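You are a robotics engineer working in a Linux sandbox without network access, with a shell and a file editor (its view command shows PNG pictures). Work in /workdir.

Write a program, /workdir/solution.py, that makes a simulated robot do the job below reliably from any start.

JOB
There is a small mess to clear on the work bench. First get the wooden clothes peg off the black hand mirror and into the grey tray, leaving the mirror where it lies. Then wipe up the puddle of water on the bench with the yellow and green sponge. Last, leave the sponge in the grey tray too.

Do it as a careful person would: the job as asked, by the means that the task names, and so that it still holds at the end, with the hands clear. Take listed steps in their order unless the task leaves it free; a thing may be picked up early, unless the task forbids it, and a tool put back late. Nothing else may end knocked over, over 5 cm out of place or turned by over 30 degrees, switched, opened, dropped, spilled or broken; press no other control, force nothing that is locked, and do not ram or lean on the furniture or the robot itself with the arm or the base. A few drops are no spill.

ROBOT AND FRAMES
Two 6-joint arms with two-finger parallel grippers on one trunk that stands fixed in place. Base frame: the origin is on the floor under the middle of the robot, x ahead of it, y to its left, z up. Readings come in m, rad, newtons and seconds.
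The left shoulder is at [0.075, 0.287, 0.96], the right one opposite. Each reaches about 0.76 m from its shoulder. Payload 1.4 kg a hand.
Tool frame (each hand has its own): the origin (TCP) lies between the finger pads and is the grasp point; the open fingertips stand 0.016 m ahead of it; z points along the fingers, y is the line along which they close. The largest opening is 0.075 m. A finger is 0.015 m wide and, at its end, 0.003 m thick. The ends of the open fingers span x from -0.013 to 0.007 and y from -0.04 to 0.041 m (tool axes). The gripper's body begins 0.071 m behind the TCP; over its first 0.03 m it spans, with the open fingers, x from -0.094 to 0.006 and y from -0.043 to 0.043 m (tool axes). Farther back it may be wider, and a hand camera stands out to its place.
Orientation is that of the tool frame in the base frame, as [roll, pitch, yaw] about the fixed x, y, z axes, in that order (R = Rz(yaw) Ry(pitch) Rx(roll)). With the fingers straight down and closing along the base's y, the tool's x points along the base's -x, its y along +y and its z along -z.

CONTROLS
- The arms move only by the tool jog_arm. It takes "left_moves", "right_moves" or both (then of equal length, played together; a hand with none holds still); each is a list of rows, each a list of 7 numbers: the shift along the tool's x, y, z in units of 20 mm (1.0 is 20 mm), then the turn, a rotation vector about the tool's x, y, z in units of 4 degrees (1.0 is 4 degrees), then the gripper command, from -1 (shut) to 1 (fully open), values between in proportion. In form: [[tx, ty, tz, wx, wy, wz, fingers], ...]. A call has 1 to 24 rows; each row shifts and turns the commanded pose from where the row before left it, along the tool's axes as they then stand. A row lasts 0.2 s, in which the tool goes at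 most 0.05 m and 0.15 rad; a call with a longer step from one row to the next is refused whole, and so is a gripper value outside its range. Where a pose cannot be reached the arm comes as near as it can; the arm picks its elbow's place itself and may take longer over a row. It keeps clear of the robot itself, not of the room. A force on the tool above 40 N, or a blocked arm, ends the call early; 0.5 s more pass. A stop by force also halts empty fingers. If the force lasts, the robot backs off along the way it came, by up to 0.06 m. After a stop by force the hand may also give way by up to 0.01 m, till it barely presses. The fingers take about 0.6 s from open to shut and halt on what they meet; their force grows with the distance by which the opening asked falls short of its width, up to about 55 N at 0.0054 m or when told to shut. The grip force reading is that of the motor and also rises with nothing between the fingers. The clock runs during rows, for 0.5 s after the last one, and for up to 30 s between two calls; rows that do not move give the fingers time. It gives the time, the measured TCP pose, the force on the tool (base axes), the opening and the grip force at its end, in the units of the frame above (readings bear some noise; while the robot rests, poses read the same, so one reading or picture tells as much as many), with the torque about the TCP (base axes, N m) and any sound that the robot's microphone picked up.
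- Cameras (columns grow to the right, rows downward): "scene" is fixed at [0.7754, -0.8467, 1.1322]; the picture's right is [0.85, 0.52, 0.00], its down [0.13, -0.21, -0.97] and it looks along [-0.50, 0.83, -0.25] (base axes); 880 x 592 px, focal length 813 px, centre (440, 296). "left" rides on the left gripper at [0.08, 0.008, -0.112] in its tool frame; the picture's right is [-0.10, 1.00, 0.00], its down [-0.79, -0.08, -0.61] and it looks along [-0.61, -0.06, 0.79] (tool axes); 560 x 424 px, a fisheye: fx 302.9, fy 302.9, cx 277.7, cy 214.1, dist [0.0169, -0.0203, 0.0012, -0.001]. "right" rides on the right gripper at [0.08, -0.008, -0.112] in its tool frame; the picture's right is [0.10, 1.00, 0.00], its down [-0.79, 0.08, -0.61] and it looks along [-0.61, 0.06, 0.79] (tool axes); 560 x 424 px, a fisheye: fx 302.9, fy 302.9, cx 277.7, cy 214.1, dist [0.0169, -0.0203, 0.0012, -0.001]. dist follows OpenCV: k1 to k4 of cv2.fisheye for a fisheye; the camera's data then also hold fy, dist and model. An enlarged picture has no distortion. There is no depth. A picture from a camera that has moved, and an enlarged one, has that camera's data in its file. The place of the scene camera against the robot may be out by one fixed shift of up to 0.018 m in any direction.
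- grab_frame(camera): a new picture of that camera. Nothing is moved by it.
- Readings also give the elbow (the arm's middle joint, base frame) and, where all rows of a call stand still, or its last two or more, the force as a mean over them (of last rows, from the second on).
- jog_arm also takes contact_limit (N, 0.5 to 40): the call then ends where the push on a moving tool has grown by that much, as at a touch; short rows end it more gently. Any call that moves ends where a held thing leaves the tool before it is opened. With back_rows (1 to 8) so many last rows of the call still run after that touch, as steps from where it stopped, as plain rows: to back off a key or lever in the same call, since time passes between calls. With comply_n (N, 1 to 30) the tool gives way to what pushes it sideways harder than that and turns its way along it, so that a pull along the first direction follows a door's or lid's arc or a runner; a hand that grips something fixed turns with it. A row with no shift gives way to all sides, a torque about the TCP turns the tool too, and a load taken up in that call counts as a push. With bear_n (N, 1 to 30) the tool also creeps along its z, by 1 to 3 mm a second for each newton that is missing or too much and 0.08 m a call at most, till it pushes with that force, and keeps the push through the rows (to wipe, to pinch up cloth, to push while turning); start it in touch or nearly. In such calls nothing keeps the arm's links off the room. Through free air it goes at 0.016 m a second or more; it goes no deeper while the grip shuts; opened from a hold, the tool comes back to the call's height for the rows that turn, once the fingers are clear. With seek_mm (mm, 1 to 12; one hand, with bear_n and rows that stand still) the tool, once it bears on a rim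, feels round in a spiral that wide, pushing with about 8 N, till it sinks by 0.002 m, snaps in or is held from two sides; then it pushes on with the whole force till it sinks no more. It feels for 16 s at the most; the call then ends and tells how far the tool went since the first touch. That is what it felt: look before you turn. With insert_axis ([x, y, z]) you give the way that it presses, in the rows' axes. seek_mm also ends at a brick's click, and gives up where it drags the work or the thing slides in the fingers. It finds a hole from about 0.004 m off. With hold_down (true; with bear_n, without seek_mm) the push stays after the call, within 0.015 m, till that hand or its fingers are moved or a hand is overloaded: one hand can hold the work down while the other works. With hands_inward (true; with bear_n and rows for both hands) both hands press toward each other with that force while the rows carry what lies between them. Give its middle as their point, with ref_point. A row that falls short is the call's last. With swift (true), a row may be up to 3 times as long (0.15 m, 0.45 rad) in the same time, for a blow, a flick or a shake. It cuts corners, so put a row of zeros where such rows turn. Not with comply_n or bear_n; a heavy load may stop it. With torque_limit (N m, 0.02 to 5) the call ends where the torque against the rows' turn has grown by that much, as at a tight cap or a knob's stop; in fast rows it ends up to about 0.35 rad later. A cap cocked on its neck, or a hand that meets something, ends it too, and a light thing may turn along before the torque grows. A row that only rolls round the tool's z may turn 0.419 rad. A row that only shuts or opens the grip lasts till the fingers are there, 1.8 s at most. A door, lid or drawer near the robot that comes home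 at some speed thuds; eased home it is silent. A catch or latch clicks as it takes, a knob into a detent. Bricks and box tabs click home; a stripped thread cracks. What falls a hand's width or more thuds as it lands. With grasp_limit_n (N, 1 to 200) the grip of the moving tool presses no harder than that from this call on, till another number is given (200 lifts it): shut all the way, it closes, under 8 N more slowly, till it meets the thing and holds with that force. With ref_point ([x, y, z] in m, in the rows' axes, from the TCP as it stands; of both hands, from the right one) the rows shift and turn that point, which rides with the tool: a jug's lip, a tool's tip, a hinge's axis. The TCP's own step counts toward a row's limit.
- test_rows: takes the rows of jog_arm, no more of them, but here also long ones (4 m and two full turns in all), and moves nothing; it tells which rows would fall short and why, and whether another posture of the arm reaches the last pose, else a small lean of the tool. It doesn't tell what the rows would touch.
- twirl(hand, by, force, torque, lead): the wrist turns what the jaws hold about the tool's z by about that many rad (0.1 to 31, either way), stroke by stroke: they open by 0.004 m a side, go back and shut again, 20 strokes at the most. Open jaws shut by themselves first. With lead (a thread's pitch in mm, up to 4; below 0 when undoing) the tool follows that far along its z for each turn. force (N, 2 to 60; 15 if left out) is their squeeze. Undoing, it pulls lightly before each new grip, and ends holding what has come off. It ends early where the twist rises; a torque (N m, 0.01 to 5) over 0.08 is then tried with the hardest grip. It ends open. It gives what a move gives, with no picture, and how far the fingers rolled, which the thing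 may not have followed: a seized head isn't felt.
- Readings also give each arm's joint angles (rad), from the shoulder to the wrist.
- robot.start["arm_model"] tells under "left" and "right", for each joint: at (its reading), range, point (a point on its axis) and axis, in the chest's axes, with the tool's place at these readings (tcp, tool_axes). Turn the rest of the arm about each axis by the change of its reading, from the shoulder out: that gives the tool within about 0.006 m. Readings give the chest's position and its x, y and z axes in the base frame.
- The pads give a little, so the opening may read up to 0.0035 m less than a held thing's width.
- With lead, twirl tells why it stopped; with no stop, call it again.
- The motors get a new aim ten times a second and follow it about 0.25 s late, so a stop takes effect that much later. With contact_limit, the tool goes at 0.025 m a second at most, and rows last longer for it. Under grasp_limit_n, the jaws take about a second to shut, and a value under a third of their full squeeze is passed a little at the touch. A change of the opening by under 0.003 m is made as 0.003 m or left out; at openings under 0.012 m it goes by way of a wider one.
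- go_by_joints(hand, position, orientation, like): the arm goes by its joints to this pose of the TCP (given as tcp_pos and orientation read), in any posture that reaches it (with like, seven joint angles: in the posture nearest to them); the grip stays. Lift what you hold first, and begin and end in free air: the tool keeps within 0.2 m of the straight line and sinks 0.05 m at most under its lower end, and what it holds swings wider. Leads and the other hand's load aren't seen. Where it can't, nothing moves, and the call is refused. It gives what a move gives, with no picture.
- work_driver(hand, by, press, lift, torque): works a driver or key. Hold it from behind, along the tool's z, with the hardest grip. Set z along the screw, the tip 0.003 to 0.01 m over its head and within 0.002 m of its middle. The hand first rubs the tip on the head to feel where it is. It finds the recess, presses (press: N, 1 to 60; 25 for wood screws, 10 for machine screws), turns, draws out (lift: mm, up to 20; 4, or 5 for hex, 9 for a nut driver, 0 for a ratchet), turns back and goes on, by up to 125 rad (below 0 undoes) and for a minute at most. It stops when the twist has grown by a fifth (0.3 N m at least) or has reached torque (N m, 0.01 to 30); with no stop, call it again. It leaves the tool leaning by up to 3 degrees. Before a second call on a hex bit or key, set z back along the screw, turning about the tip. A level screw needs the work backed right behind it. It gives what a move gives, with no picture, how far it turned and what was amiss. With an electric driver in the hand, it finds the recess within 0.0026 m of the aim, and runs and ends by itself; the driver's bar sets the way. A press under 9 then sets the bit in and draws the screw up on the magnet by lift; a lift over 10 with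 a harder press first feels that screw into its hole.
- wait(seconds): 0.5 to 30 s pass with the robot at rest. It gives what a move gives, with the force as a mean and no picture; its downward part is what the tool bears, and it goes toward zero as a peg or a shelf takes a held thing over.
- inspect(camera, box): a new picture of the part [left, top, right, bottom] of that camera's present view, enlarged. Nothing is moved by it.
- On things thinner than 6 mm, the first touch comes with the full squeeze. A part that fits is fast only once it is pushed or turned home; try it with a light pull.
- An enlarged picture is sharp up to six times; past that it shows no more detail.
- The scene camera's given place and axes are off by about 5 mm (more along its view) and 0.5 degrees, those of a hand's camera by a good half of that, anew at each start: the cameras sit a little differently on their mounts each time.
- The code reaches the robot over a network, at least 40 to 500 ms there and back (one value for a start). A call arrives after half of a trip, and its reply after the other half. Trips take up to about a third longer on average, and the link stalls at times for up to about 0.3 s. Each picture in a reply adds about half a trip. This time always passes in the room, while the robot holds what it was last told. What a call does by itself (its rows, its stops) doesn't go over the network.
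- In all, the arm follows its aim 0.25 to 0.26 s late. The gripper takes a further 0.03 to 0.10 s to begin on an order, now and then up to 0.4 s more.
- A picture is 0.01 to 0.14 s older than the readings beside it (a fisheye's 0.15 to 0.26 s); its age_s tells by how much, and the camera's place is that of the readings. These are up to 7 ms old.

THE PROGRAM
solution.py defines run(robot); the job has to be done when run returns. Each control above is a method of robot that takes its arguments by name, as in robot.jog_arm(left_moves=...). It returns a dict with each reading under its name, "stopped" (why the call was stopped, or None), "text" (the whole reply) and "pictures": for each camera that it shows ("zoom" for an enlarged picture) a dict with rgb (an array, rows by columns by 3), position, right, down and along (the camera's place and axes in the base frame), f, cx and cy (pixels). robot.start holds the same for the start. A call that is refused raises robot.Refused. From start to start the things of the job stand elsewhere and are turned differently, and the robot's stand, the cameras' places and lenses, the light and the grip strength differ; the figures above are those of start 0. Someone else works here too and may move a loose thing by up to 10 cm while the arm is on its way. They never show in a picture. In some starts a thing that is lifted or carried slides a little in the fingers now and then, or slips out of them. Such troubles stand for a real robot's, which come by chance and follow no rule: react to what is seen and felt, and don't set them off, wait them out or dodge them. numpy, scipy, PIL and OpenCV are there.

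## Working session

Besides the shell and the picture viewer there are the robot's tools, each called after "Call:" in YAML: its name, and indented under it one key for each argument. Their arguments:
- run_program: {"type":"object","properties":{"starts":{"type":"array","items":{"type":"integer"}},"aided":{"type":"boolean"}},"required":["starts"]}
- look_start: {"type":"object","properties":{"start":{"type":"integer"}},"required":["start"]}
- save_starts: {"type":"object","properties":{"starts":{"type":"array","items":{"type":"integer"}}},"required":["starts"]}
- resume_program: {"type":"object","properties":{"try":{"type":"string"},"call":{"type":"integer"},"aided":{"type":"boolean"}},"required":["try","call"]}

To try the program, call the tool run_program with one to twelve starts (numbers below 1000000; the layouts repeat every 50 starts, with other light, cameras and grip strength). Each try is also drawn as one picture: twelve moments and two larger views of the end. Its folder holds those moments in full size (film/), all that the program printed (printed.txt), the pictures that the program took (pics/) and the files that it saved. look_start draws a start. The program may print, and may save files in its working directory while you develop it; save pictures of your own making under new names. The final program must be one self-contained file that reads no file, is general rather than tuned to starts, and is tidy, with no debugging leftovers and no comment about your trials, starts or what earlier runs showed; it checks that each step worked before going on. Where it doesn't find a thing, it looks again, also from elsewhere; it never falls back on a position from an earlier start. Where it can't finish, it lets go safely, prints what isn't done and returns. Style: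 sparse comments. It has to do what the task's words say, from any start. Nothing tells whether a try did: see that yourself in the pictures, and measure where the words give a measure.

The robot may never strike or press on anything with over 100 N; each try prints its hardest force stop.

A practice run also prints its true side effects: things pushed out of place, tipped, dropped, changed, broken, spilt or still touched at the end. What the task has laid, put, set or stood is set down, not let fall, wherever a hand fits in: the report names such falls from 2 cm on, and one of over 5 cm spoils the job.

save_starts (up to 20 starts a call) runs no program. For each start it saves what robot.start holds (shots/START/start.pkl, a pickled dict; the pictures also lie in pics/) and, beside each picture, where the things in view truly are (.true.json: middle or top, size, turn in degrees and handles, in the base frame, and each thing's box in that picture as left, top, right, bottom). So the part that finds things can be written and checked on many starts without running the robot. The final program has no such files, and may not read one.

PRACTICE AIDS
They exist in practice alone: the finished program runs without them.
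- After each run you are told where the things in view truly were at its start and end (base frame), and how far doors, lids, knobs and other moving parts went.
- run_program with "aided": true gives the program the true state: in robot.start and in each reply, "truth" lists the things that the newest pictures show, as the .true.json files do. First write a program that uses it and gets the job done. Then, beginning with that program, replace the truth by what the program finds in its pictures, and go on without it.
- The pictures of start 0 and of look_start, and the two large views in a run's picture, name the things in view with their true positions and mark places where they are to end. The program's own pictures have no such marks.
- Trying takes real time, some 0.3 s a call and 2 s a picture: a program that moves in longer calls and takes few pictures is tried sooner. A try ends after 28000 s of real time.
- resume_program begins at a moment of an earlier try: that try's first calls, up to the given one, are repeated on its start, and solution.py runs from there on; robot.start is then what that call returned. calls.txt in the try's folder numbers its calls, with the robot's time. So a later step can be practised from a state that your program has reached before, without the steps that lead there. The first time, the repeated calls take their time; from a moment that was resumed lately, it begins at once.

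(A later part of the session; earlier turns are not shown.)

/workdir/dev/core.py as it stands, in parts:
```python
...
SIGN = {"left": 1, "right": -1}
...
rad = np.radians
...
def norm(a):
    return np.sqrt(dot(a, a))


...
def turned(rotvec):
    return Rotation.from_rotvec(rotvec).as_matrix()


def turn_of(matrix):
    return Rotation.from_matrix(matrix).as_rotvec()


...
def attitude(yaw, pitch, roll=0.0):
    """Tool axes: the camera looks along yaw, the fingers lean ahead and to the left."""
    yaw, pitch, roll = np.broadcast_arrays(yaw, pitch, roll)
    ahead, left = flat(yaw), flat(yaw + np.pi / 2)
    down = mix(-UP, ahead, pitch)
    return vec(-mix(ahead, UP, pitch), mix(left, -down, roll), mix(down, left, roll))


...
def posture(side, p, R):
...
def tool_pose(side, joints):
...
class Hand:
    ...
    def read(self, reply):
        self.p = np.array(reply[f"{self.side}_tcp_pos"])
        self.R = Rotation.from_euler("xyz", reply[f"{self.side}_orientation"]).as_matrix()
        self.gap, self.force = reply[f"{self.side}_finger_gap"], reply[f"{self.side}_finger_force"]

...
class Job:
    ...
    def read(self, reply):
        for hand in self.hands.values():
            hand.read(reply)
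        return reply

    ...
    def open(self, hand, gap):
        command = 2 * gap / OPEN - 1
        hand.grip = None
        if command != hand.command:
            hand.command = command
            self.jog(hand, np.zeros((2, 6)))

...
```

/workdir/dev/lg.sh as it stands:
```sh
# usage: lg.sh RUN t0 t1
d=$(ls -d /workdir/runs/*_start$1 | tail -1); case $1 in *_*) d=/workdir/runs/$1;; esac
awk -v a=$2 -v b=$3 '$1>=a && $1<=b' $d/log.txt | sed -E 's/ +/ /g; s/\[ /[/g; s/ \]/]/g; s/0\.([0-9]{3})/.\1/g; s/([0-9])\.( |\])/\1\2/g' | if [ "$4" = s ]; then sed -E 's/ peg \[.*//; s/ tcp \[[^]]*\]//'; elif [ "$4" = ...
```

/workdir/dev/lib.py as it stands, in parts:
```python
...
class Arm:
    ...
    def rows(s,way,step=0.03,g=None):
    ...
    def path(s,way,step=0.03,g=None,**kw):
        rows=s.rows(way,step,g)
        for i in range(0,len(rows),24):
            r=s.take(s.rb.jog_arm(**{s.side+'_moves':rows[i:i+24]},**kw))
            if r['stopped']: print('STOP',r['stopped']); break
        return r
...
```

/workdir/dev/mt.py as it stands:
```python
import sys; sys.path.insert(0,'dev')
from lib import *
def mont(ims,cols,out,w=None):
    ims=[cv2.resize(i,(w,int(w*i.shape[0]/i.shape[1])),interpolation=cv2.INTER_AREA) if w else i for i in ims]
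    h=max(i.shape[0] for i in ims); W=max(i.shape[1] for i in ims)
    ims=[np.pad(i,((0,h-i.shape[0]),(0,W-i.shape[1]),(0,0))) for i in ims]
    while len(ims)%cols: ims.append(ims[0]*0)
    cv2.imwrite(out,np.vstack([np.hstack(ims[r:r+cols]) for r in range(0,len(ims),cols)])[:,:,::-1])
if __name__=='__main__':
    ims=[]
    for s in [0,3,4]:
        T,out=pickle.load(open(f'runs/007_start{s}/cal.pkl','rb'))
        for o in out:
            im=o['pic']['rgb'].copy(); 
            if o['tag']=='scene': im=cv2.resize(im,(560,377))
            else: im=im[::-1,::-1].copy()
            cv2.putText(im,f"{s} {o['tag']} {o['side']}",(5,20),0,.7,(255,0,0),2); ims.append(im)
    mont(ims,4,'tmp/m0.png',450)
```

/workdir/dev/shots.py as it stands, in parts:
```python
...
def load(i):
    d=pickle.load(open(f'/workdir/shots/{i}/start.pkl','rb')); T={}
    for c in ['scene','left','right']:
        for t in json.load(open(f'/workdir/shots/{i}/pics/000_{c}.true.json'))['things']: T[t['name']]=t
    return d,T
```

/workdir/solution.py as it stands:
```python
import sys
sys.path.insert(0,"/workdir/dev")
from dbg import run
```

```bash
cd /workdir && python3 - <<'EOF'
import cv2,sys; sys.path.insert(0,'dev')
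from mt import mont
fs=['5/ov/020','5/ov/023','5/ov/024','7/ov/015','7/ov/017','7/ov/018','6/ov/027','6/ov/031','6/ov/032']
mont([cv2.imread(f'runs/009_start{f}.jpg')[130:380,100:460,::-1] for f in fs],3,'tmp/m0.png',480)
EOF
```

```text
(no output)
```

View /workdir/tmp/m0.png

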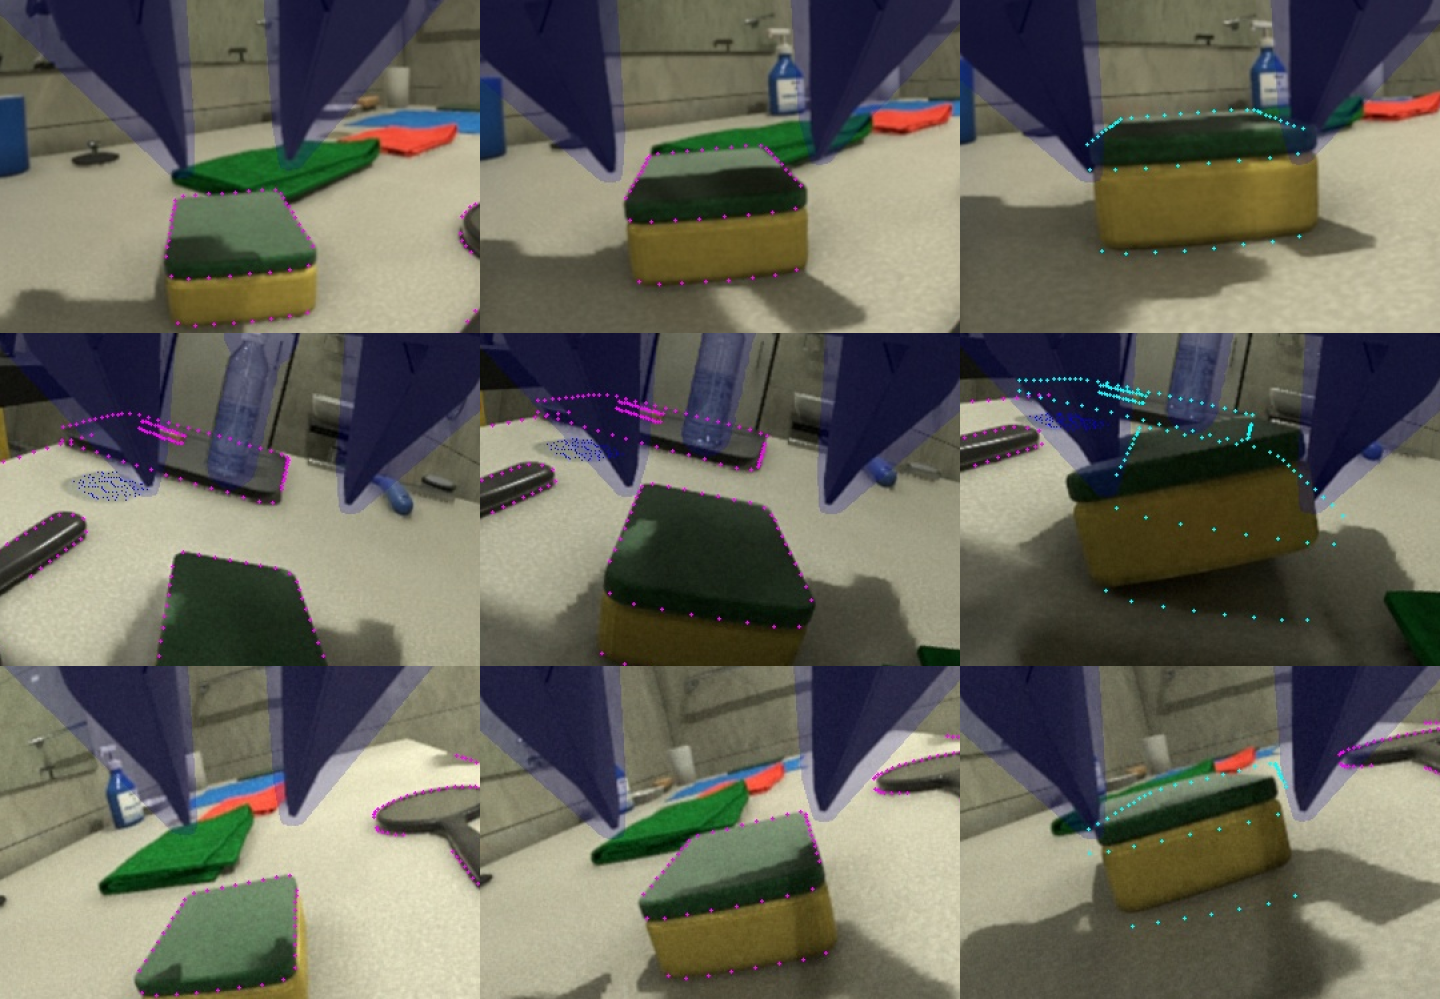

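```bash
cd /workdir && cat > dev/fric.py <<'EOF'
import sys,pickle; sys.path.insert(0,'/workdir/dev')
from core import *
def run(robot):
    data=[]; rng=np.random.default_rng(1)
    for side in SIGN:
        h=Hand(side); h.read(robot.start); cp,cR=h.p.copy(),h.R.copy(); sg=SIGN[side]
        def go(p,R,step):
            nonlocal cp,cR
            n=int(max(norm(p-cp)/step,norm(turn_of(cR.T@R))/0.08))+2; rows=[]
            sl=Slerp([0,1],Rotation.from_matrix([cR,R])); p0=cp.copy()
            for t in np.linspace(0,1,n+1)[1:]:
                q,Q=p0+t*(p-p0),sl(t).as_matrix(); rows.append([*map(float,cR.T@(q-cp)/.02),*map(float,turn_of(cR.T@Q)/rad(4)),1.]); cp,cR=q,Q
            for i in range(0,len(rows),24): r=robot.jog_arm(**{side+'_moves':rows[i:i+24]})
            seq=[r]+[robot.wait(seconds=.5) for _ in range(3)]
            data.append(dict(side=side,cp=cp,cR=cR,seq=[{k[len(side)+1:]:v for k,v in r.items() if k.startswith(side)} for r in seq],stopped=r['stopped'],text=r['text'][:200]))
        for p,yaw,pitch in (((.33,-.05 if sg>0 else -.3,.96),-30 if sg>0 else 0,15),((.45,-.05 if sg>0 else -.2,.90),-70*sg,26),((.6,0 if sg>0 else -.1,.90),-35*sg,45)):
            p=np.array(p); R=attitude(rad(yaw),rad(pitch)); go(p,R,.02); q0=posture(side,p,R).joints
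            for k in range(22):
                go(*tool_pose(side,q0+rng.uniform(-1,1,6)*np.array([.04,.04,.05,.06,.06,.06])),.008 if k%2 else .003)
        go(np.array([.3,.2 if sg>0 else -.3,1.0]),attitude(0,rad(20)),.02)
    pickle.dump(data,open('data.pkl','wb'))
EOF
printf 'import sys\nsys.path.insert(0,"/workdir/dev")\nfrom fric import run\n' > solution.py
```

```text
(no output)
```

Call:
run_program:
  starts: [3,56,109]

```text
start 3: the program ran to its end; ended at 796 s after 560 calls; force stops 0; side effects: sponge was laid on the spill, not wiped over it; picture: runs/010_start3/film.png
truly, at the start (base frame, m): clothes peg middle [0.496, -0.1, 0.817], turned -90.0 degrees; tray middle [0.48, 0.303, 0.808], turned 1.0 degrees; sponge middle [0.636, 0.08, 0.816]; hand mirror middle [0.5, -0.1, 0.806], turned -90.0 degrees; labelled spray head middle [0.42, 0.341, 0.91], turned -82.0 degrees; labelled spray bottle middle [0.421, 0.335, 0.886], turned -82.0 degrees; beige jaw middle [0.504, -0.096, 0.817], turned to -0.0 degrees (shut 0.0, open 16.0); top left drawer middle [0.59, 0.235, 0.667], slid to 0.0 (shut 0.0, open 0.4)
truly, at the end (base frame, m): clothes peg middle [0.496, -0.1, 0.817], turned -90.0 degrees; tray middle [0.48, 0.303, 0.808], turned 1.0 degrees; sponge middle [0.636, 0.08, 0.816]; hand mirror middle [0.5, -0.1, 0.806], turned -90.0 degrees; labelled spray head middle [0.42, 0.341, 0.91], turned -82.0 degrees; labelled spray bottle middle [0.421, 0.335, 0.886], turned -82.0 degrees; beige jaw middle [0.504, -0.096, 0.817], turned to -0.0 degrees (shut 0.0, open 16.0); top left drawer middle [0.59, 0.235, 0.667], slid to 0.0 (shut 0.0, open 0.4)
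truly, parts that move: beige jaw turns from 0 (shut) to 16 (open) degrees: -0 at the start, -0 to -0 on the way, -0 at the end; top left drawer slides from 0 (shut) to 400 (open) mm: 0 at the start, 0 to 0 on the way, 0 at the end

start 56: the program ran to its end; ended at 918 s after 560 calls; force stops 0; side effects: sponge was laid on the spill, not wiped over it; picture: runs/010_start56/film.png
truly, at the start (base frame, m): clothes peg middle [0.496, -0.1, 0.817], turned -90.0 degrees; tray middle [0.481, 0.351, 0.808], turned -174.0 degrees; sponge middle [0.642, 0.051, 0.816]; hand mirror middle [0.5, -0.1, 0.806], turned -90.0 degrees; labelled spray trigger middle [0.549, 0.3, 0.978], turned to -0.0 degrees (shut 0.0, open 22.0); labelled spray head middle [0.544, 0.319, 0.91], turned 103.0 degrees; labelled spray bottle middle [0.543, 0.325, 0.886], turned 103.0 degrees; beige jaw middle [0.504, -0.096, 0.817], turned to -0.0 degrees (shut 0.0, open 16.0); top left drawer middle [0.59, 0.235, 0.667], slid to 0.0 (shut 0.0, open 0.4)
truly, at the end (base frame, m): clothes peg middle [0.496, -0.1, 0.817], turned -90.0 degrees; tray middle [0.481, 0.351, 0.808], turned -174.0 degrees; sponge middle [0.642, 0.051, 0.816]; hand mirror middle [0.5, -0.1, 0.806], turned -90.0 degrees; labelled spray trigger middle [0.549, 0.3, 0.978], turned to -0.0 degrees (shut 0.0, open 22.0); labelled spray head middle [0.544, 0.319, 0.91], turned 103.0 degrees; labelled spray bottle middle [0.543, 0.325, 0.886], turned 103.0 degrees; beige jaw middle [0.504, -0.096, 0.817], turned to -0.0 degrees (shut 0.0, open 16.0)
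truly, parts that move: labelled spray trigger turns from 0 (shut) to 22 (open) degrees: -0 at the start, -0 to -0 on the way, -0 at the end; beige jaw turns from 0 (shut) to 16 (open) degrees: -0 at the start, -0 to -0 on the way, -0 at the end; top left drawer slides from 0 (shut) to 400 (open) mm: 0 at the start, 0 to 0 on the way, 0 at the end

start 109: the program ran to its end; ended at 798 s after 560 calls; force stops 0; side effects: sponge was laid on the spill, not wiped over it; picture: runs/010_start109/film.png
truly, at the start (base frame, m): clothes peg middle [0.446, -0.1, 0.817], turned -90.0 degrees; tray middle [0.47, 0.29, 0.808], turned -90.0 degrees; sponge middle [0.571, 0.005, 0.816]; hand mirror middle [0.45, -0.1, 0.806], turned -90.0 degrees; labelled spray head middle [0.509, 0.349, 0.91], turned -173.0 degrees; labelled spray trigger middle [0.528, 0.351, 0.978], turned to -0.0 degrees (shut 0.0, open 22.0); labelled spray bottle middle [0.503, 0.348, 0.886], turned -173.0 degrees; beige jaw middle [0.454, -0.096, 0.817], turned to -0.0 degrees (shut 0.0, open 16.0)
truly, at the end (base frame, m): clothes peg middle [0.446, -0.1, 0.817], turned -90.0 degrees; tray middle [0.47, 0.29, 0.808], turned -90.0 degrees; sponge middle [0.571, 0.005, 0.816]; hand mirror middle [0.45, -0.1, 0.806], turned -90.0 degrees; labelled spray head middle [0.509, 0.349, 0.91], turned -173.0 degrees; labelled spray trigger middle [0.528, 0.351, 0.978], turned to -0.0 degrees (shut 0.0, open 22.0); labelled spray bottle middle [0.503, 0.348, 0.886], turned -173.0 degrees; beige jaw middle [0.454, -0.096, 0.817], turned to -0.0 degrees (shut 0.0, open 16.0); top left drawer middle [0.54, 0.235, 0.667], slid to 0.0 (shut 0.0, open 0.4); cleaning cloth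 middle [0.689, -0.396, 0.806], its own corners [[0.636, -0.325, 0.802], [0.632, -0.335, 0.802], [0.632, -0.333, 0.806], [0.641, -0.326, 0.807]], 27% lying open
truly, parts that move: labelled spray trigger turns from 0 (shut) to 22 (open) degrees: -0 at the start, -0 to -0 on the way, -0 at the end; beige jaw turns from 0 (shut) to 16 (open) degrees: -0 at the start, -0 to -0 on the way, -0 at the end; top left drawer slides from 0 (shut) to 400 (open) mm: 0 at the start, 0 to 0 on the way, 0 at the end
```

```bash
cd /workdir && cat > dev/fr2.py <<'EOF'
import sys,pickle,glob; sys.path.insert(0,'/workdir/dev')
from core import *
from PIL import Image
np.set_printoptions(precision=1,suppress=True,linewidth=200)
def J(side,r): return posture(side,np.array(r['tcp_pos']),Rotation.from_euler('xyz',r['orientation']).as_matrix()).joints
img=np.full((6*150,6*240,3),255,np.uint8); row=0
for d in sorted(glob.glob('/workdir/runs/010_*')):
    D=pickle.load(open(d+'/data.pkl','rb'))
    for side in SIGN:
        E=[e for e in D if e['side']==side]
        qc=np.array([posture(side,e['cp'],e['cR']).joints for e in E]); Q=np.array([[J(side,r) for r in e['seq']] for e in E]); q=Q[:,-1]
        lag=(qc-q)*1000; dq=np.diff(q,axis=0,prepend=q[:1])*1000
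        print(d[-9:],side,'stops',sum(bool(e['stopped']) for e in E),'late motion rms',(np.diff(Q,axis=1)*1000).std((0,2)))
        for k in range(3):
            s=slice(23*k+1,23*k+23); l=lag[s]; m=dq[s]
            up=np.array([np.median(l[m[:,j]>3,j]) for j in range(6)]); dn=np.array([np.median(l[m[:,j]<-3,j]) for j in range(6)])
            print('    band',(up-dn)/2,'sag',(up+dn)/2)
            for j in range(6):
                for i,(a,b) in enumerate(zip(m[:,j],l[:,j])): cv2.circle(img,(int(j*240+120+a*1.2),int(row*150+75-b*2.2)),2 if i%2 else 3,[(255,0,0),(0,160,0),(0,0,255)][k],-1 if i%2 else 1)
        row+=1
for j in range(6): cv2.line(img,(j*240+120,0),(j*240+120,900),(200,200,200)); cv2.line(img,(0,j*150+75),(1440,j*150+75),(200,200,200))
Image.fromarray(img).save('/workdir/tmp/m0.png')
EOF
python3 dev/fr2.py
```

```text
_start109 left stops 0 late motion rms [1.3 0.7 0.8]
    band [ 3.2 11.8  4.4  3.5  7.6  4. ] sag [ 2.  -5.6  6.5  0.   1.5  2.4]
    band [ 3.4 11.2  1.5  3.7  5.4  4.1] sag [  4.2 -15.4  25.6 -17.4   2.6   6.6]
    band [ 4.1 14.2  1.7  5.   5.8  4.2] sag [  3.9 -23.7  42.4 -33.6   5.5   2.5]
_start109 right stops 0 late motion rms [0.8 0.7 0.6]
    band [3.4 6.1 7.3 3.6 7.3 2.9] sag [-0.2  0.3 -3.1 -1.  -0.2 -0.9]
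    band [2.1 9.3 3.5 3.3 6.4 4.2] sag [-0.5 -1.2 -1.  -2.5 -0.8  0.8]
    band [ 3.  13.   3.1  5.6  4.9  5.3] sag [ 0.9  2.1 -9.9 -1.1  2.3  1.2]
10_start3 left stops 0 late motion rms [1.3 0.9 0.9]
    band [ 3.4 12.3  2.2  3.1  5.7  3.9] sag [ 1.  -4.9  2.9 -2.4 -1.   1.5]
    band [ 3.9 12.5 -0.6  5.2  6.7  3.7] sag [  3.5 -13.8  22.3 -21.    1.6   6.5]
    band [ 3.7 12.9 -1.   3.8  4.8  4. ] sag [  3.3 -23.1  45.  -35.    3.1   4.2]
10_start3 right stops 0 late motion rms [0.9 0.7 0.7]
    band [3.6 6.2 5.8 5.8 4.1 5.5] sag [-0.4 -2.  -2.7 -1.7 -0.2 -1.5]
    band [2.5 9.9 4.4 3.3 6.9 7. ] sag [ 0.1 -0.3 -0.8 -3.   0.3  0.9]
    band [ 3.8 13.8  4.4  4.   7.2  5.8] sag [-0.6  1.8 -7.3 -1.6  1.6  0.5]
0_start56 left stops 0 late motion rms [1.5 0.8 0.8]
    band [ 3.1 11.4  4.5  3.8  6.3  2.7] sag [ 1.4 -2.6  0.6  0.7  1.  -0.9]
    band [3.2 8.8 0.8 3.7 4.  2.2] sag [  5.3  -9.6  20.3 -17.1   0.2   4.3]
    band [ 3.8 12.8  1.8  6.2  4.2  2.8] sag [  5.4 -20.5  35.3 -29.4   4.5   1.6]
0_start56 right stops 0 late motion rms [1.  0.5 0.7]
    band [3.6 5.3 5.4 3.1 4.  2.3] sag [-0.3 -0.7 -2.8  0.8 -1.2  0.4]
    band [2.7 9.6 3.9 4.2 6.4 3.8] sag [-0.2 -0.4 -2.8 -2.8 -1.3  3.3]
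    band [ 3.6 14.2  3.9  5.8  5.9  5.1] sag [-0.2  1.1 -8.2 -1.   1.1  2.3]
```

View /workdir/tmp/m0.png

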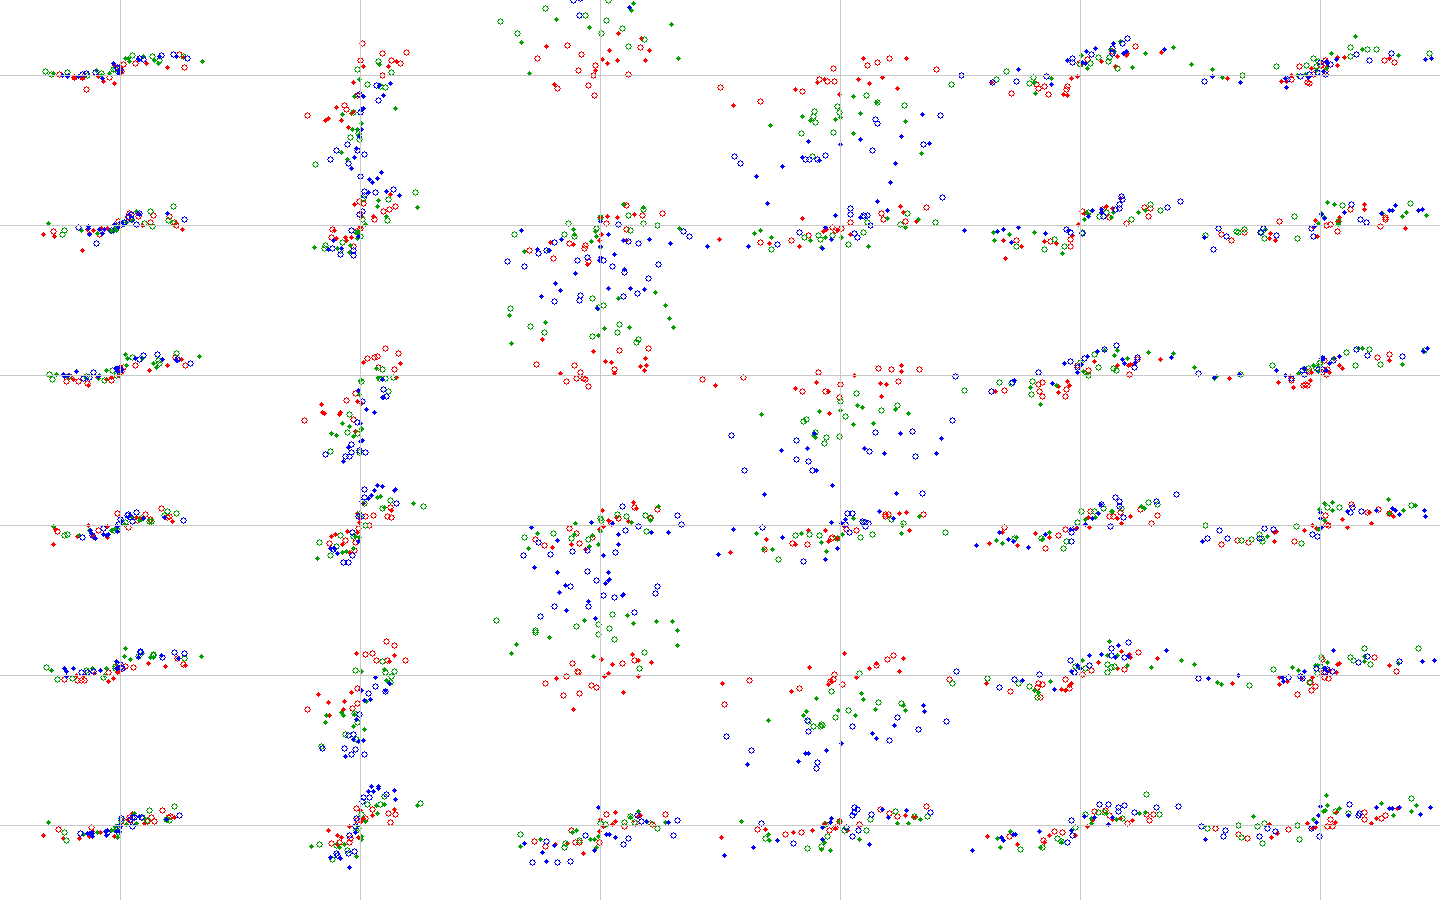

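```bash
cd /workdir && cat > dev/fr3.py <<'EOF'
import sys,pickle,glob; sys.path.insert(0,'/workdir/dev')
from core import *
from PIL import Image
from scipy.optimize import least_squares
np.set_printoptions(precision=1,suppress=True,linewidth=200)
def PR(r): return np.array(r['tcp_pos']),Rotation.from_euler('xyz',r['orientation']).as_matrix()
def J(side,r): return posture(side,*PR(r)).joints
def jac(side,q):
    p,R=tool_pose(side,q); P,Q=tool_pose(side,q+1e-6*np.eye(6)); return np.c_[P-p,turn_of(Q@R.T)]/1e-6
img=np.full((8*120,6*240,3),255,np.uint8); row=0; OUT=[]
for d in sorted(glob.glob('/workdir/runs/010_*')):
    D=pickle.load(open(d+'/data.pkl','rb'))
    for side in SIGN:
        E=[e for e in D if e['side']==side]
        if not OUT: print(E[5]['seq'][-1]); print([r['joint angles'] for r in E[5]['seq']], J(side,E[5]['seq'][-1])*1000)
        cp=np.array([e['cp'] for e in E]); cR=np.array([e['cR'] for e in E]); q=np.array([J(side,e['seq'][-1]) for e in E])
        dq=np.diff(q,axis=0,prepend=q[:1])*1000
        def L(x): T=turned(x[3:]); return (posture(side,x[:3]+cp[0]+(cp-cp[0])@T.T,T@cR).joints-q)*1000
        B=np.array([3.5,11,4,4,6,4]); x=least_squares(lambda x:(L(x)-B*np.tanh(dq/3)).ravel(),np.zeros(6),x_scale=.001).x; lag=L(x)
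        tau=np.array([jac(side,qq)@np.r_[e['seq'][-1]['contact_force'],e['seq'][-1]['ft_torque']] for qq,e in zip(q,E)])
        print(d[-9:],side,x*1000,'corr',np.round([np.corrcoef(tau[:,j],lag[:,j])[0,1] for j in range(6)],2)*100,'kp',np.array([np.polyfit(lag[:,j]/1000,tau[:,j],1)[0] for j in range(6)]))
        OUT.append((side,q,dq,lag,tau))
        if row<8:
          for k in range(3):
            s=slice(23*k+1,23*k+23)
            for j in range(6):
                for i,(a,b,c) in enumerate(zip(dq[s,j],lag[s,j],tau[s,j])):
                    col=[(255,0,0),(0,160,0),(0,0,255)][k]
                    cv2.circle(img,(int(j*240+120+a*1.2),int(row*120+60-b*2.2)),2 if i%2 else 3,col,-1 if i%2 else 1)
                    cv2.circle(img,(int(j*240+120+b*5),int(row*120+180-c/np.abs(tau[:,j]).max()*50)),2,col,-1)
        row+=2
pickle.dump(OUT,open('/workdir/tmp/fr.pkl','wb'))
for j in range(8): cv2.line(img,(j*240+120,0),(j*240+120,960),(200,200,200)); cv2.line(img,(0,j*120+60),(1440,j*120+60),(200,200,200))
Image.fromarray(img).save('/workdir/tmp/m0.png')
EOF
python3 dev/fr3.py
```

```text
{'tcp_pos': [0.3146, -0.0679, 0.9556], 'orientation': [-3.089, 0.258, 2.642], 'contact_force': [-1.1, 3.0, -1.6], 'mean force': [-2.25, 3.94, -1.02], 'ft_torque': [0.04, -0.01, 0.01], 'finger_gap': 0.0751, 'finger_force': 0.1, 'joint angles': [0.948, 0.623, 0.0, 1.089, 1.175, 1.634, 0.433], 'elbow': [0.1619, 0.159, 1.174]}
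[[0.948, 0.623, 0.0, 1.089, 1.173, 1.634, 0.433], [0.948, 0.623, 0.0, 1.089, 1.175, 1.634, 0.433], [0.948, 0.623, 0.0, 1.089, 1.175, 1.634, 0.433], [0.948, 0.623, 0.0, 1.089, 1.175, 1.634, 0.433]] [ 947.7  622.5 1090.8 1172.6 1633.8  433.1]
_start109 left [ 2.5  0.9  0.4  2.1  0.4 -8.8] corr [-27.   7. -35.  11. -33. -11.] kp [-22.8   2.6 -32.5  10.1  -6.2  -1.7]
_start109 right [-1.2 -0.4 -0.3 -1.2  3.5  1.1] corr [-31. -18. -61.   2. -39. -27.] kp [-21.6  -7.9 -64.    1.8  -7.6  -4. ]
10_start3 left [ 2.2  1.1 -0.1  5.2  0.8 -8.2] corr [-41. -10. -23.  -2.  -2. -27.] kp [-31.6  -4.6 -22.7  -2.   -0.3  -3.9]
10_start3 right [-0.9 -0.3 -0.  -1.1  3.9  1. ] corr [-48. -32. -62.  -6. -29. -47.] kp [-39.9 -16.1 -79.3  -5.5  -5.6  -6.6]
0_start56 left [ 2.5  1.3  0.   2.5 -0.3 -6.1] corr [-41. -30.  -5. -19.   3. -41.] kp [-35.4 -13.9  -5.1 -16.2   0.6  -6.1]
0_start56 right [-0.6 -0.4 -0.3 -1.7  2.2  1.7] corr [-59. -32. -72.  -7. -31. -37.] kp [-46.  -16.6 -99.3  -6.9  -6.4  -5.9]
```

View /workdir/tmp/m0.png

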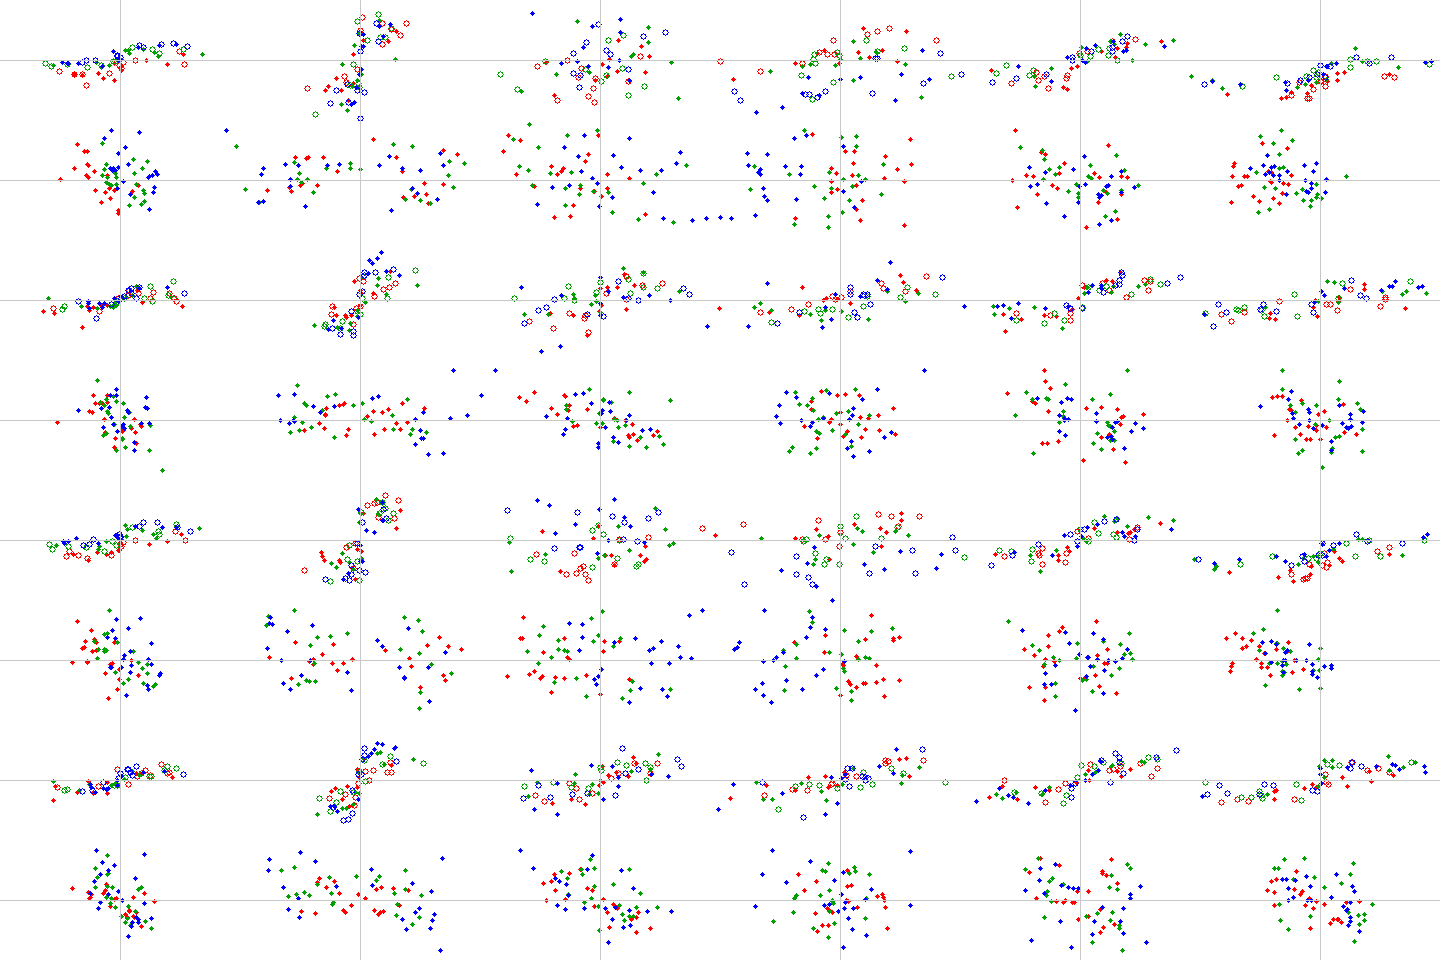

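```bash
cd /workdir && cat > dev/fr4.py <<'EOF'
import sys,pickle,glob; sys.path.insert(0,'/workdir/dev')
from core import *
from scipy.optimize import least_squares
np.set_printoptions(precision=2,suppress=True,linewidth=200)
OUT=pickle.load(open('/workdir/tmp/fr.pkl','rb'))
def jac(side,q):
    p,R=tool_pose(side,q); P,Q=tool_pose(side,q+1e-6*np.eye(6)); return np.c_[P-p,turn_of(Q@R.T)]/1e-6
JS=[np.array([jac(o[0],q) for q in o[1]]) for o in OUT]
def band(side,q,x):
    p,R=tool_pose(side,q); A=posture(side,p,R); r=norm((A.motor-A.shoulder)[...,:2])
    b=np.tile(x[:6],(len(q),1)); b[:,1]+=x[6]*(r-.4)/.1; return b
def errs(x,mode):
    E=[]
    for (side,q,dq,lag,tau),Jm in zip(OUT,JS):
        b=band(side,q,x); dc=dq+np.diff(lag,axis=0,prepend=lag[:1]); s=np.zeros(6); e=[]
        for i in range(len(q)):
            l=s+dc[i]; pred=l-np.clip(l,-b[i],b[i])
            if i%23 and i<69: e.append((dq[i]-pred)@Jm[i])
            l=np.clip(l-dq[i],-b[i],b[i])
            if mode==1: l=np.where(np.abs(dq[i])>x[7],np.sign(dq[i])*b[i],l)
            if mode==2: l=l+(np.sign(dq[i])*b[i]-l)*np.clip(np.abs(dq[i])/x[7],0,1)*x[8]
            s=l
        E.append(e)
    return np.array(E)
def rep(n,e): print(n,'rms xyz',np.sqrt((e[...,:3]**2).mean((0,1))),'max',np.abs(e[...,:3]).max((0,1)),'rot',np.sqrt((e[...,3:]**2).mean()),'by posture',[round(np.sqrt((e[:,22*k:22*k+22,:3]**2).sum(-1).mean()),1) for k in range(3)],'slow/fast',[round(np.sqrt((e[:,k::2,:3]**2).sum(-1).mean()),1) for k in range(2)])
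rep('naive',errs(np.zeros(9),0))
for mode in (0,1,2):
    x=least_squares(lambda x:(errs(x,mode)*[1,1,1,.1,.1,.1]).ravel(),np.array([3.5,11,4,4,6,4,2,4,.5]),diff_step=.03).x; print(x); rep(mode,errs(x,mode))
EOF
python3 dev/fr4.py
```

```text
naive rms xyz [3.03 2.62 8.84] max [ 7.61  6.28 22.13] rot 14.355256493045166 by posture [np.float64(7.3), np.float64(9.2), np.float64(12.0)] slow/fast [np.float64(9.6), np.float64(9.8)]
[3.87 9.91 5.82 4.49 6.89 5.59 3.37 4.   0.5 ]
0 rms xyz [1.41 1.1  2.28] max [ 4.7   3.08 10.23] rot 5.078984833449534 by posture [np.float64(2.5), np.float64(2.7), np.float64(3.4)] slow/fast [np.float64(3.0), np.float64(2.8)]
[3.15 9.08 4.17 3.41 5.55 4.84 3.41 4.28 0.5 ]
1 rms xyz [1.37 1.06 2.33] max [ 5.09  3.58 12.  ] rot 5.211081040647898 by posture [np.float64(2.4), np.float64(2.7), np.float64(3.5)] slow/fast [np.float64(3.0), np.float64(2.8)]
[3.49 9.51 4.87 3.89 6.15 5.27 3.4  9.17 0.51]
2 rms xyz [1.31 1.02 2.17] max [ 4.55  3.18 11.01] rot 4.856539735772013 by posture [np.float64(2.4), np.float64(2.5), np.float64(3.3)] slow/fast [np.float64(2.9), np.float64(2.6)]
```

```bash
cd /workdir && for r in 008_start1 009_start2 009_start3 009_start4 009_start8 009_start9; do echo $r; grep "survey water" runs/$r/log.txt | cut -c1-70; grep -A9 " WIPE" runs/$r/log.txt | grep "move" | sed -E 's/ +/ /g; s/ #.*//' | grep -B1 -A1 -E "move . ([4-9]|1[0-2]) .* 0\.8[23][0-9]?\]"; done
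```

```text
008_start1
   35 survey water 982 [ 0.442 -0.014] [0.06  0.084] bottle [0.537 0.1
 269 move l 1 [ 0.4 -0.034 0.826] err [ 0.3 -0.5 -0.5] 0.1 gap 0.0418 6.9N D 0.362
 276 move l 6 [ 0.458 -0.019 0.822] err [ -3.8 -10.7 8.1] 2.2 gap 0.0418 7.2N D 0.396
 280 move l 1 [ 0.445 -0.003 0.856] err [ 3. 3.4 -18.6] 2.0 gap 0.0415 6.4N D 0.392
009_start2
   28 survey water 1052 [0.492 0.113] [0.062 0.084] bottle [0.442 0.33
 506 move l 1 [0.561 0.14 0.83 ] err [ 2.2 -1.2 2.8] 0.6 gap 0.0393 7.5N D 0.450
 517 move l 10 [0.5 0.101 0.825] err [ 24.9 -13. 7.5] 5.7 gap 0.0393 7.7N D 0.391
 521 move l 1 [0.46 0.121 0.856] err [-21.1 11.8 -21.7] 7.1 gap 0.0403 6.0N D 0.387
009_start3
   25 survey water 1024 [0.491 0.1  ] [0.062 0.084] bottle [0.43  0.33
 248 move l 1 [0.56 0.126 0.829] err [ 3.6 -2. 1.9] 1.0 gap 0.0421 5.8N D 0.439
 258 move l 10 [0.493 0.089 0.824] err [ 20.3 -11.3 7.4] 4.8 gap 0.0425 7.0N D 0.380
 261 move l 1 [0.455 0.107 0.856] err [-19.5 9.5 -20.3] 6.3 gap 0.0421 6.2N D 0.376
009_start4
   26 survey water 880 [0.439 0.046] [0.06  0.072] bottle [0.507 0.299
 157 move r 1 [0.397 0.026 0.83 ] err [1.1 1.7 3.9] 0.4 gap 0.0397 7.2N D 0.380
 163 move r 6 [0.452 0.035 0.825] err [-5.7 7.2 6.9] 2.0 gap 0.0397 7.1N D 0.428
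 167 move r 1 [0.441 0.019 0.856] err [ 4.4 -3. -21.2] 2.0 gap 0.0397 6.6N D 0.423
009_start8
   27 survey water 971 [ 0.443 -0.014] [0.06 0.08] bottle [0.459 0.162
 198 move l 1 [0.405 0.019 0.829] err [-1.2 0.4 2.7] 0.5 gap 0.0378 7.1N D 0.413
 204 move l 6 [ 0.455 -0.021 0.826] err [-2.5 7. 9. ] 1.6 gap 0.0380 7.2N D 0.474
 207 move l 1 [ 0.446 -0.015 0.854] err [ 7.1 -7.2 -24.3] 1.6 gap 0.0376 5.9N D 0.466
009_start9
   25 survey water 926 [0.442 0.101] [0.062 0.074] bottle [0.504 0.351
 329 move l 1 [0.396 0.097 0.828] err [-1.3 0.4 1.3] 0.5 gap 0.0355 7.8N D 0.335
 335 move l 6 [0.453 0.09 0.824] err [ -7.8 -11.2 8.2] 2.7 gap 0.0355 7.5N D 0.394
 338 move l 1 [0.442 0.104 0.856] err [ 7.3 4.3 -20.2] 2.0 gap 0.0355 6.8N D 0.389
```

```bash
cd /workdir && bash dev/lg.sh 009_start9 25 59 p | cut -c1-100; bash dev/lg.sh 009_start2 62 91 p | cut -c1-100;  bash dev/lg.sh 009_start6 92 106 p | cut -c1-100
```

```text
 25 move r 10 [.313 -.363 1.071] err [-1.1 0.4 0.3] 0.7 gap .0749 0.0N D .396 # 15
 25 look 4 r f0.9 t0.9 m0.9 s1.0 p0.9 fix [7 -3 2] [2.7 1.7 -2.9] peg [.461 -0.1 1.614]
 25 plan sponge 5.8 left pitch 35 back .018 wipe True final True [0.46 .254 1.072]
 25 survey water 926 [.442 .101] [.062 .074] bottle [.504 .351] mount [array([1.76 , -.751, -2.595])
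 25 PICK peg # 16
 25 plan peg 6.3 left pitch 34 back .000 wipe False final True [.524 .218 1.072]
 25 PARK right # 16
 34 move l 27 [.449 -.077 .887] err [-2.3 -0.6 9.3] 0.6 gap .0749 0.1N D .481 # 19
 36 move l 1 [.452 -.077 .877] err [0.8 -1.2 -0.4] 0.3 gap .0749 0.1N D .483 # 21
 36 look 5 l f0.8 m0.9 s0.9 p0.8 fix [10 3 -4] [1.6 -1.6 -0.8] peg [0.46 -.098 1.564]
 41 move l 1 [.462 -.082 0.85] err [2.6 1.4 2.6] 0.2 gap .0359 0.1N D .477 # 25
 43 move l 1 [0.46 -.083 .846] err [0.2 0.2 -1.9] 0.2 gap .0359 0.1N D .476 # 27
 43 look 6 l f0.8 m0.9 s0.8 p0.9 fix [12 3 -4] [1.9 -1.8 -0.8] peg [.459 -.099 1.569]
 46 move l 1 [.459 -.085 .844] err [-0.6 -0.4 -3.5] 0.3 gap .0359 0.0N D .475 # 30
 48 move l 1 [.457 -.084 .842] err [-1.7 0.1 -6] 0.5 gap .0359 0.1N D .473 # 32
 48 look 7 l f0.8 m0.8 s0.9 p0.8 fix [12 3 -4] [2.1 -2 -0.8] peg [.459 -.093 1.575]
 51 move l 1 [.457 -.082 .842] err [-2.7 -3.5 -5.4] 0.8 gap .0359 0.0N D .472 # 35
 54 move l 1 [.459 -.078 .849] err [-0.8 0.8 1.7] 0.3 gap .0359 0.0N D .470 # 38
 54 look 8 l f0.8 m0.8 s0.8 p0.8 fix [11 3 -4] [2.2 -1.9 -0.9] peg [0.46 -.095 1.579]
 56 move l 1 [.458 -.078 0.85] err [-1.9 2.4 2.5] 0.3 gap .0359 0.1N D .470 # 41
 59 move l 1 [.463 -.081 .857] err [3.3 -1.3 9.1] 1.4 gap .0359 0.1N D .472 # 43
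 59 look 9 l f0.8 m0.9 s0.8 p0.8 fix [11 3 -3] [2.2 -2 -0.9] peg [0.46 -.095 1.573]
 59 PRINT the hand doesn't get to the peg; looking again
 59 RECOVER # 44
 62 move l 1 [.511 -.074 .851] err [0.9 -0.5 3.9] 0.6 gap .0360 0.3N D .487 # 39
 62 look 8 l f0.9 m0.9 s0.8 p0.8 fix [8 5 2] [-0.6 -2.9 -1.8] peg [0.51 -.089 1.565]
 65 move l 1 [0.51 -.074 .851] err [0.9 -1.1 3.9] 0.4 gap .0360 0.1N D .486 # 42
 68 move l 1 [.508 -.072 .846] err [-1.1 0.7 -1.4] 0.1 gap .0360 0.1N D .484 # 44
 68 look 9 l f0.8 m0.9 s0.8 p0.9 fix [8 5 2] [-0.6 -2.9 -1.9] peg [0.51 -.088 1.566]
 71 move l 1 [.512 -.077 .841] err [2 2 9.8] 0.6 gap .0360 0.0N D .485 # 47
 74 move l 1 [0.51 -0.08 .832] err [0.3 -0.5 0.4] 0.2 gap .0360 0.0N D .485 # 49
 74 look 10 l f0.8 m0.8 s0.7 p0.8 fix [9 5 1] [-0.6 -3 -1.9] peg [0.51 -.085 1.563]
 77 move l 1 [.509 -.077 .827] err [-0.3 -0.8 -4.2] 0.5 gap .0360 0.0N D .483 # 52
 80 move l 1 [.509 -.076 .827] err [-0.5 -0.1 -4] 0.5 gap .0360 0.0N D .484 # 54
 80 look 11 l f0.8 m0.8 s0.8 p0.8 fix [8 5 1] [-0.7 -3 -1.9] peg [0.51 -.091 1.565]
 83 move l 1 [.513 -.082 .839] err [3 0.3 7.4] 1.0 gap .0360 0.1N D .488 # 57
 85 move l 1 [.511 -.083 .835] err [1 -0.4 4] 0.5 gap .0360 0.0N D .488 # 59
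 85 look 12 l f0.8 m0.8 s0.6 p0.8 fix [9 5 1] [-0.6 -3.1 -2] peg [.509 -.085 1.558]
 88 move l 1 [.506 -.076 .824] err [-3.9 -0.4 -7.6] 1.1 gap .0360 0.1N D .484 # 62
 91 move l 1 [.508 -.076 .825] err [-1.7 -0.4 -6.7] 0.6 gap .0360 0.2N D .484 # 64
 91 look 13 l f0.8 m0.8 s0.8 p0.8 fix [8 5 1] [-0.7 -3.1 -2] peg [0.51 -.083 1.566]
 91 PRINT the hand doesn't get to the peg; looking again
 91 RECOVER # 65
 92 move l 1 [.456 .026 .832] err [-2.7 -0.3 -4.2] 0.6 gap .0360 0.0N D .461 # 63
 92 look 11 l f0.8 m0.8 s0.9 p0.8 fix [6 1 8] [-2.1 -3.2 0.2] peg [.457 .022 1.335]
 94 move l 1 [.456 .028 .829] err [-2.8 0.1 -7.2] 0.6 gap .0360 0.0N D .459 # 66
 97 move l 1 [.457 .031 .831] err [-1.8 2.7 -4.7] 0.7 gap .0360 0.1N D .460 # 68
 97 look 12 l f0.7 m0.8 s1.0 p0.8 fix [6 1 7] [-2.4 -3.2 0.1] peg [.459 .028 1.332]
 99 move l 1 [.461 .033 .837] err [0.2 -0.6 1.6] 0.2 gap .0360 0.0N D .461 # 71
 101 move l 1 [.461 .033 .837] err [0.3 -0.5 1.7] 0.3 gap .0360 0.0N D .461 # 73
 101 look 13 l f0.7 m0.8 s0.9 p0.8 fix [6 1 7] [-2.5 -3.3 0.1] peg [.457 0.02 1.328]
 104 move l 1 [.459 0.03 .838] err [1 3.9 1.9] 0.4 gap .0360 0.1N D .461 # 76
 106 move l 1 [.461 .024 .842] err [2.3 -1.6 6.2] 0.8 gap .0360 0.0N D .464 # 78
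 106 look 14 l f0.7 m0.9 s0.9 p0.7 fix [7 2 8] [-2.6 -3.3 0.2] peg [.457 0.02 1.327]
 106 PRINT the hand doesn't get to the peg; looking again
 106 RECOVER # 79ls: cannot access '/workdir/runs/*_start009_start9': No such file or directory
ls: cannot access '/workdir/runs/*_start009_start2': No such file or directory
ls: cannot access '/workdir/runs/*_start009_start6': No such file or directory
```

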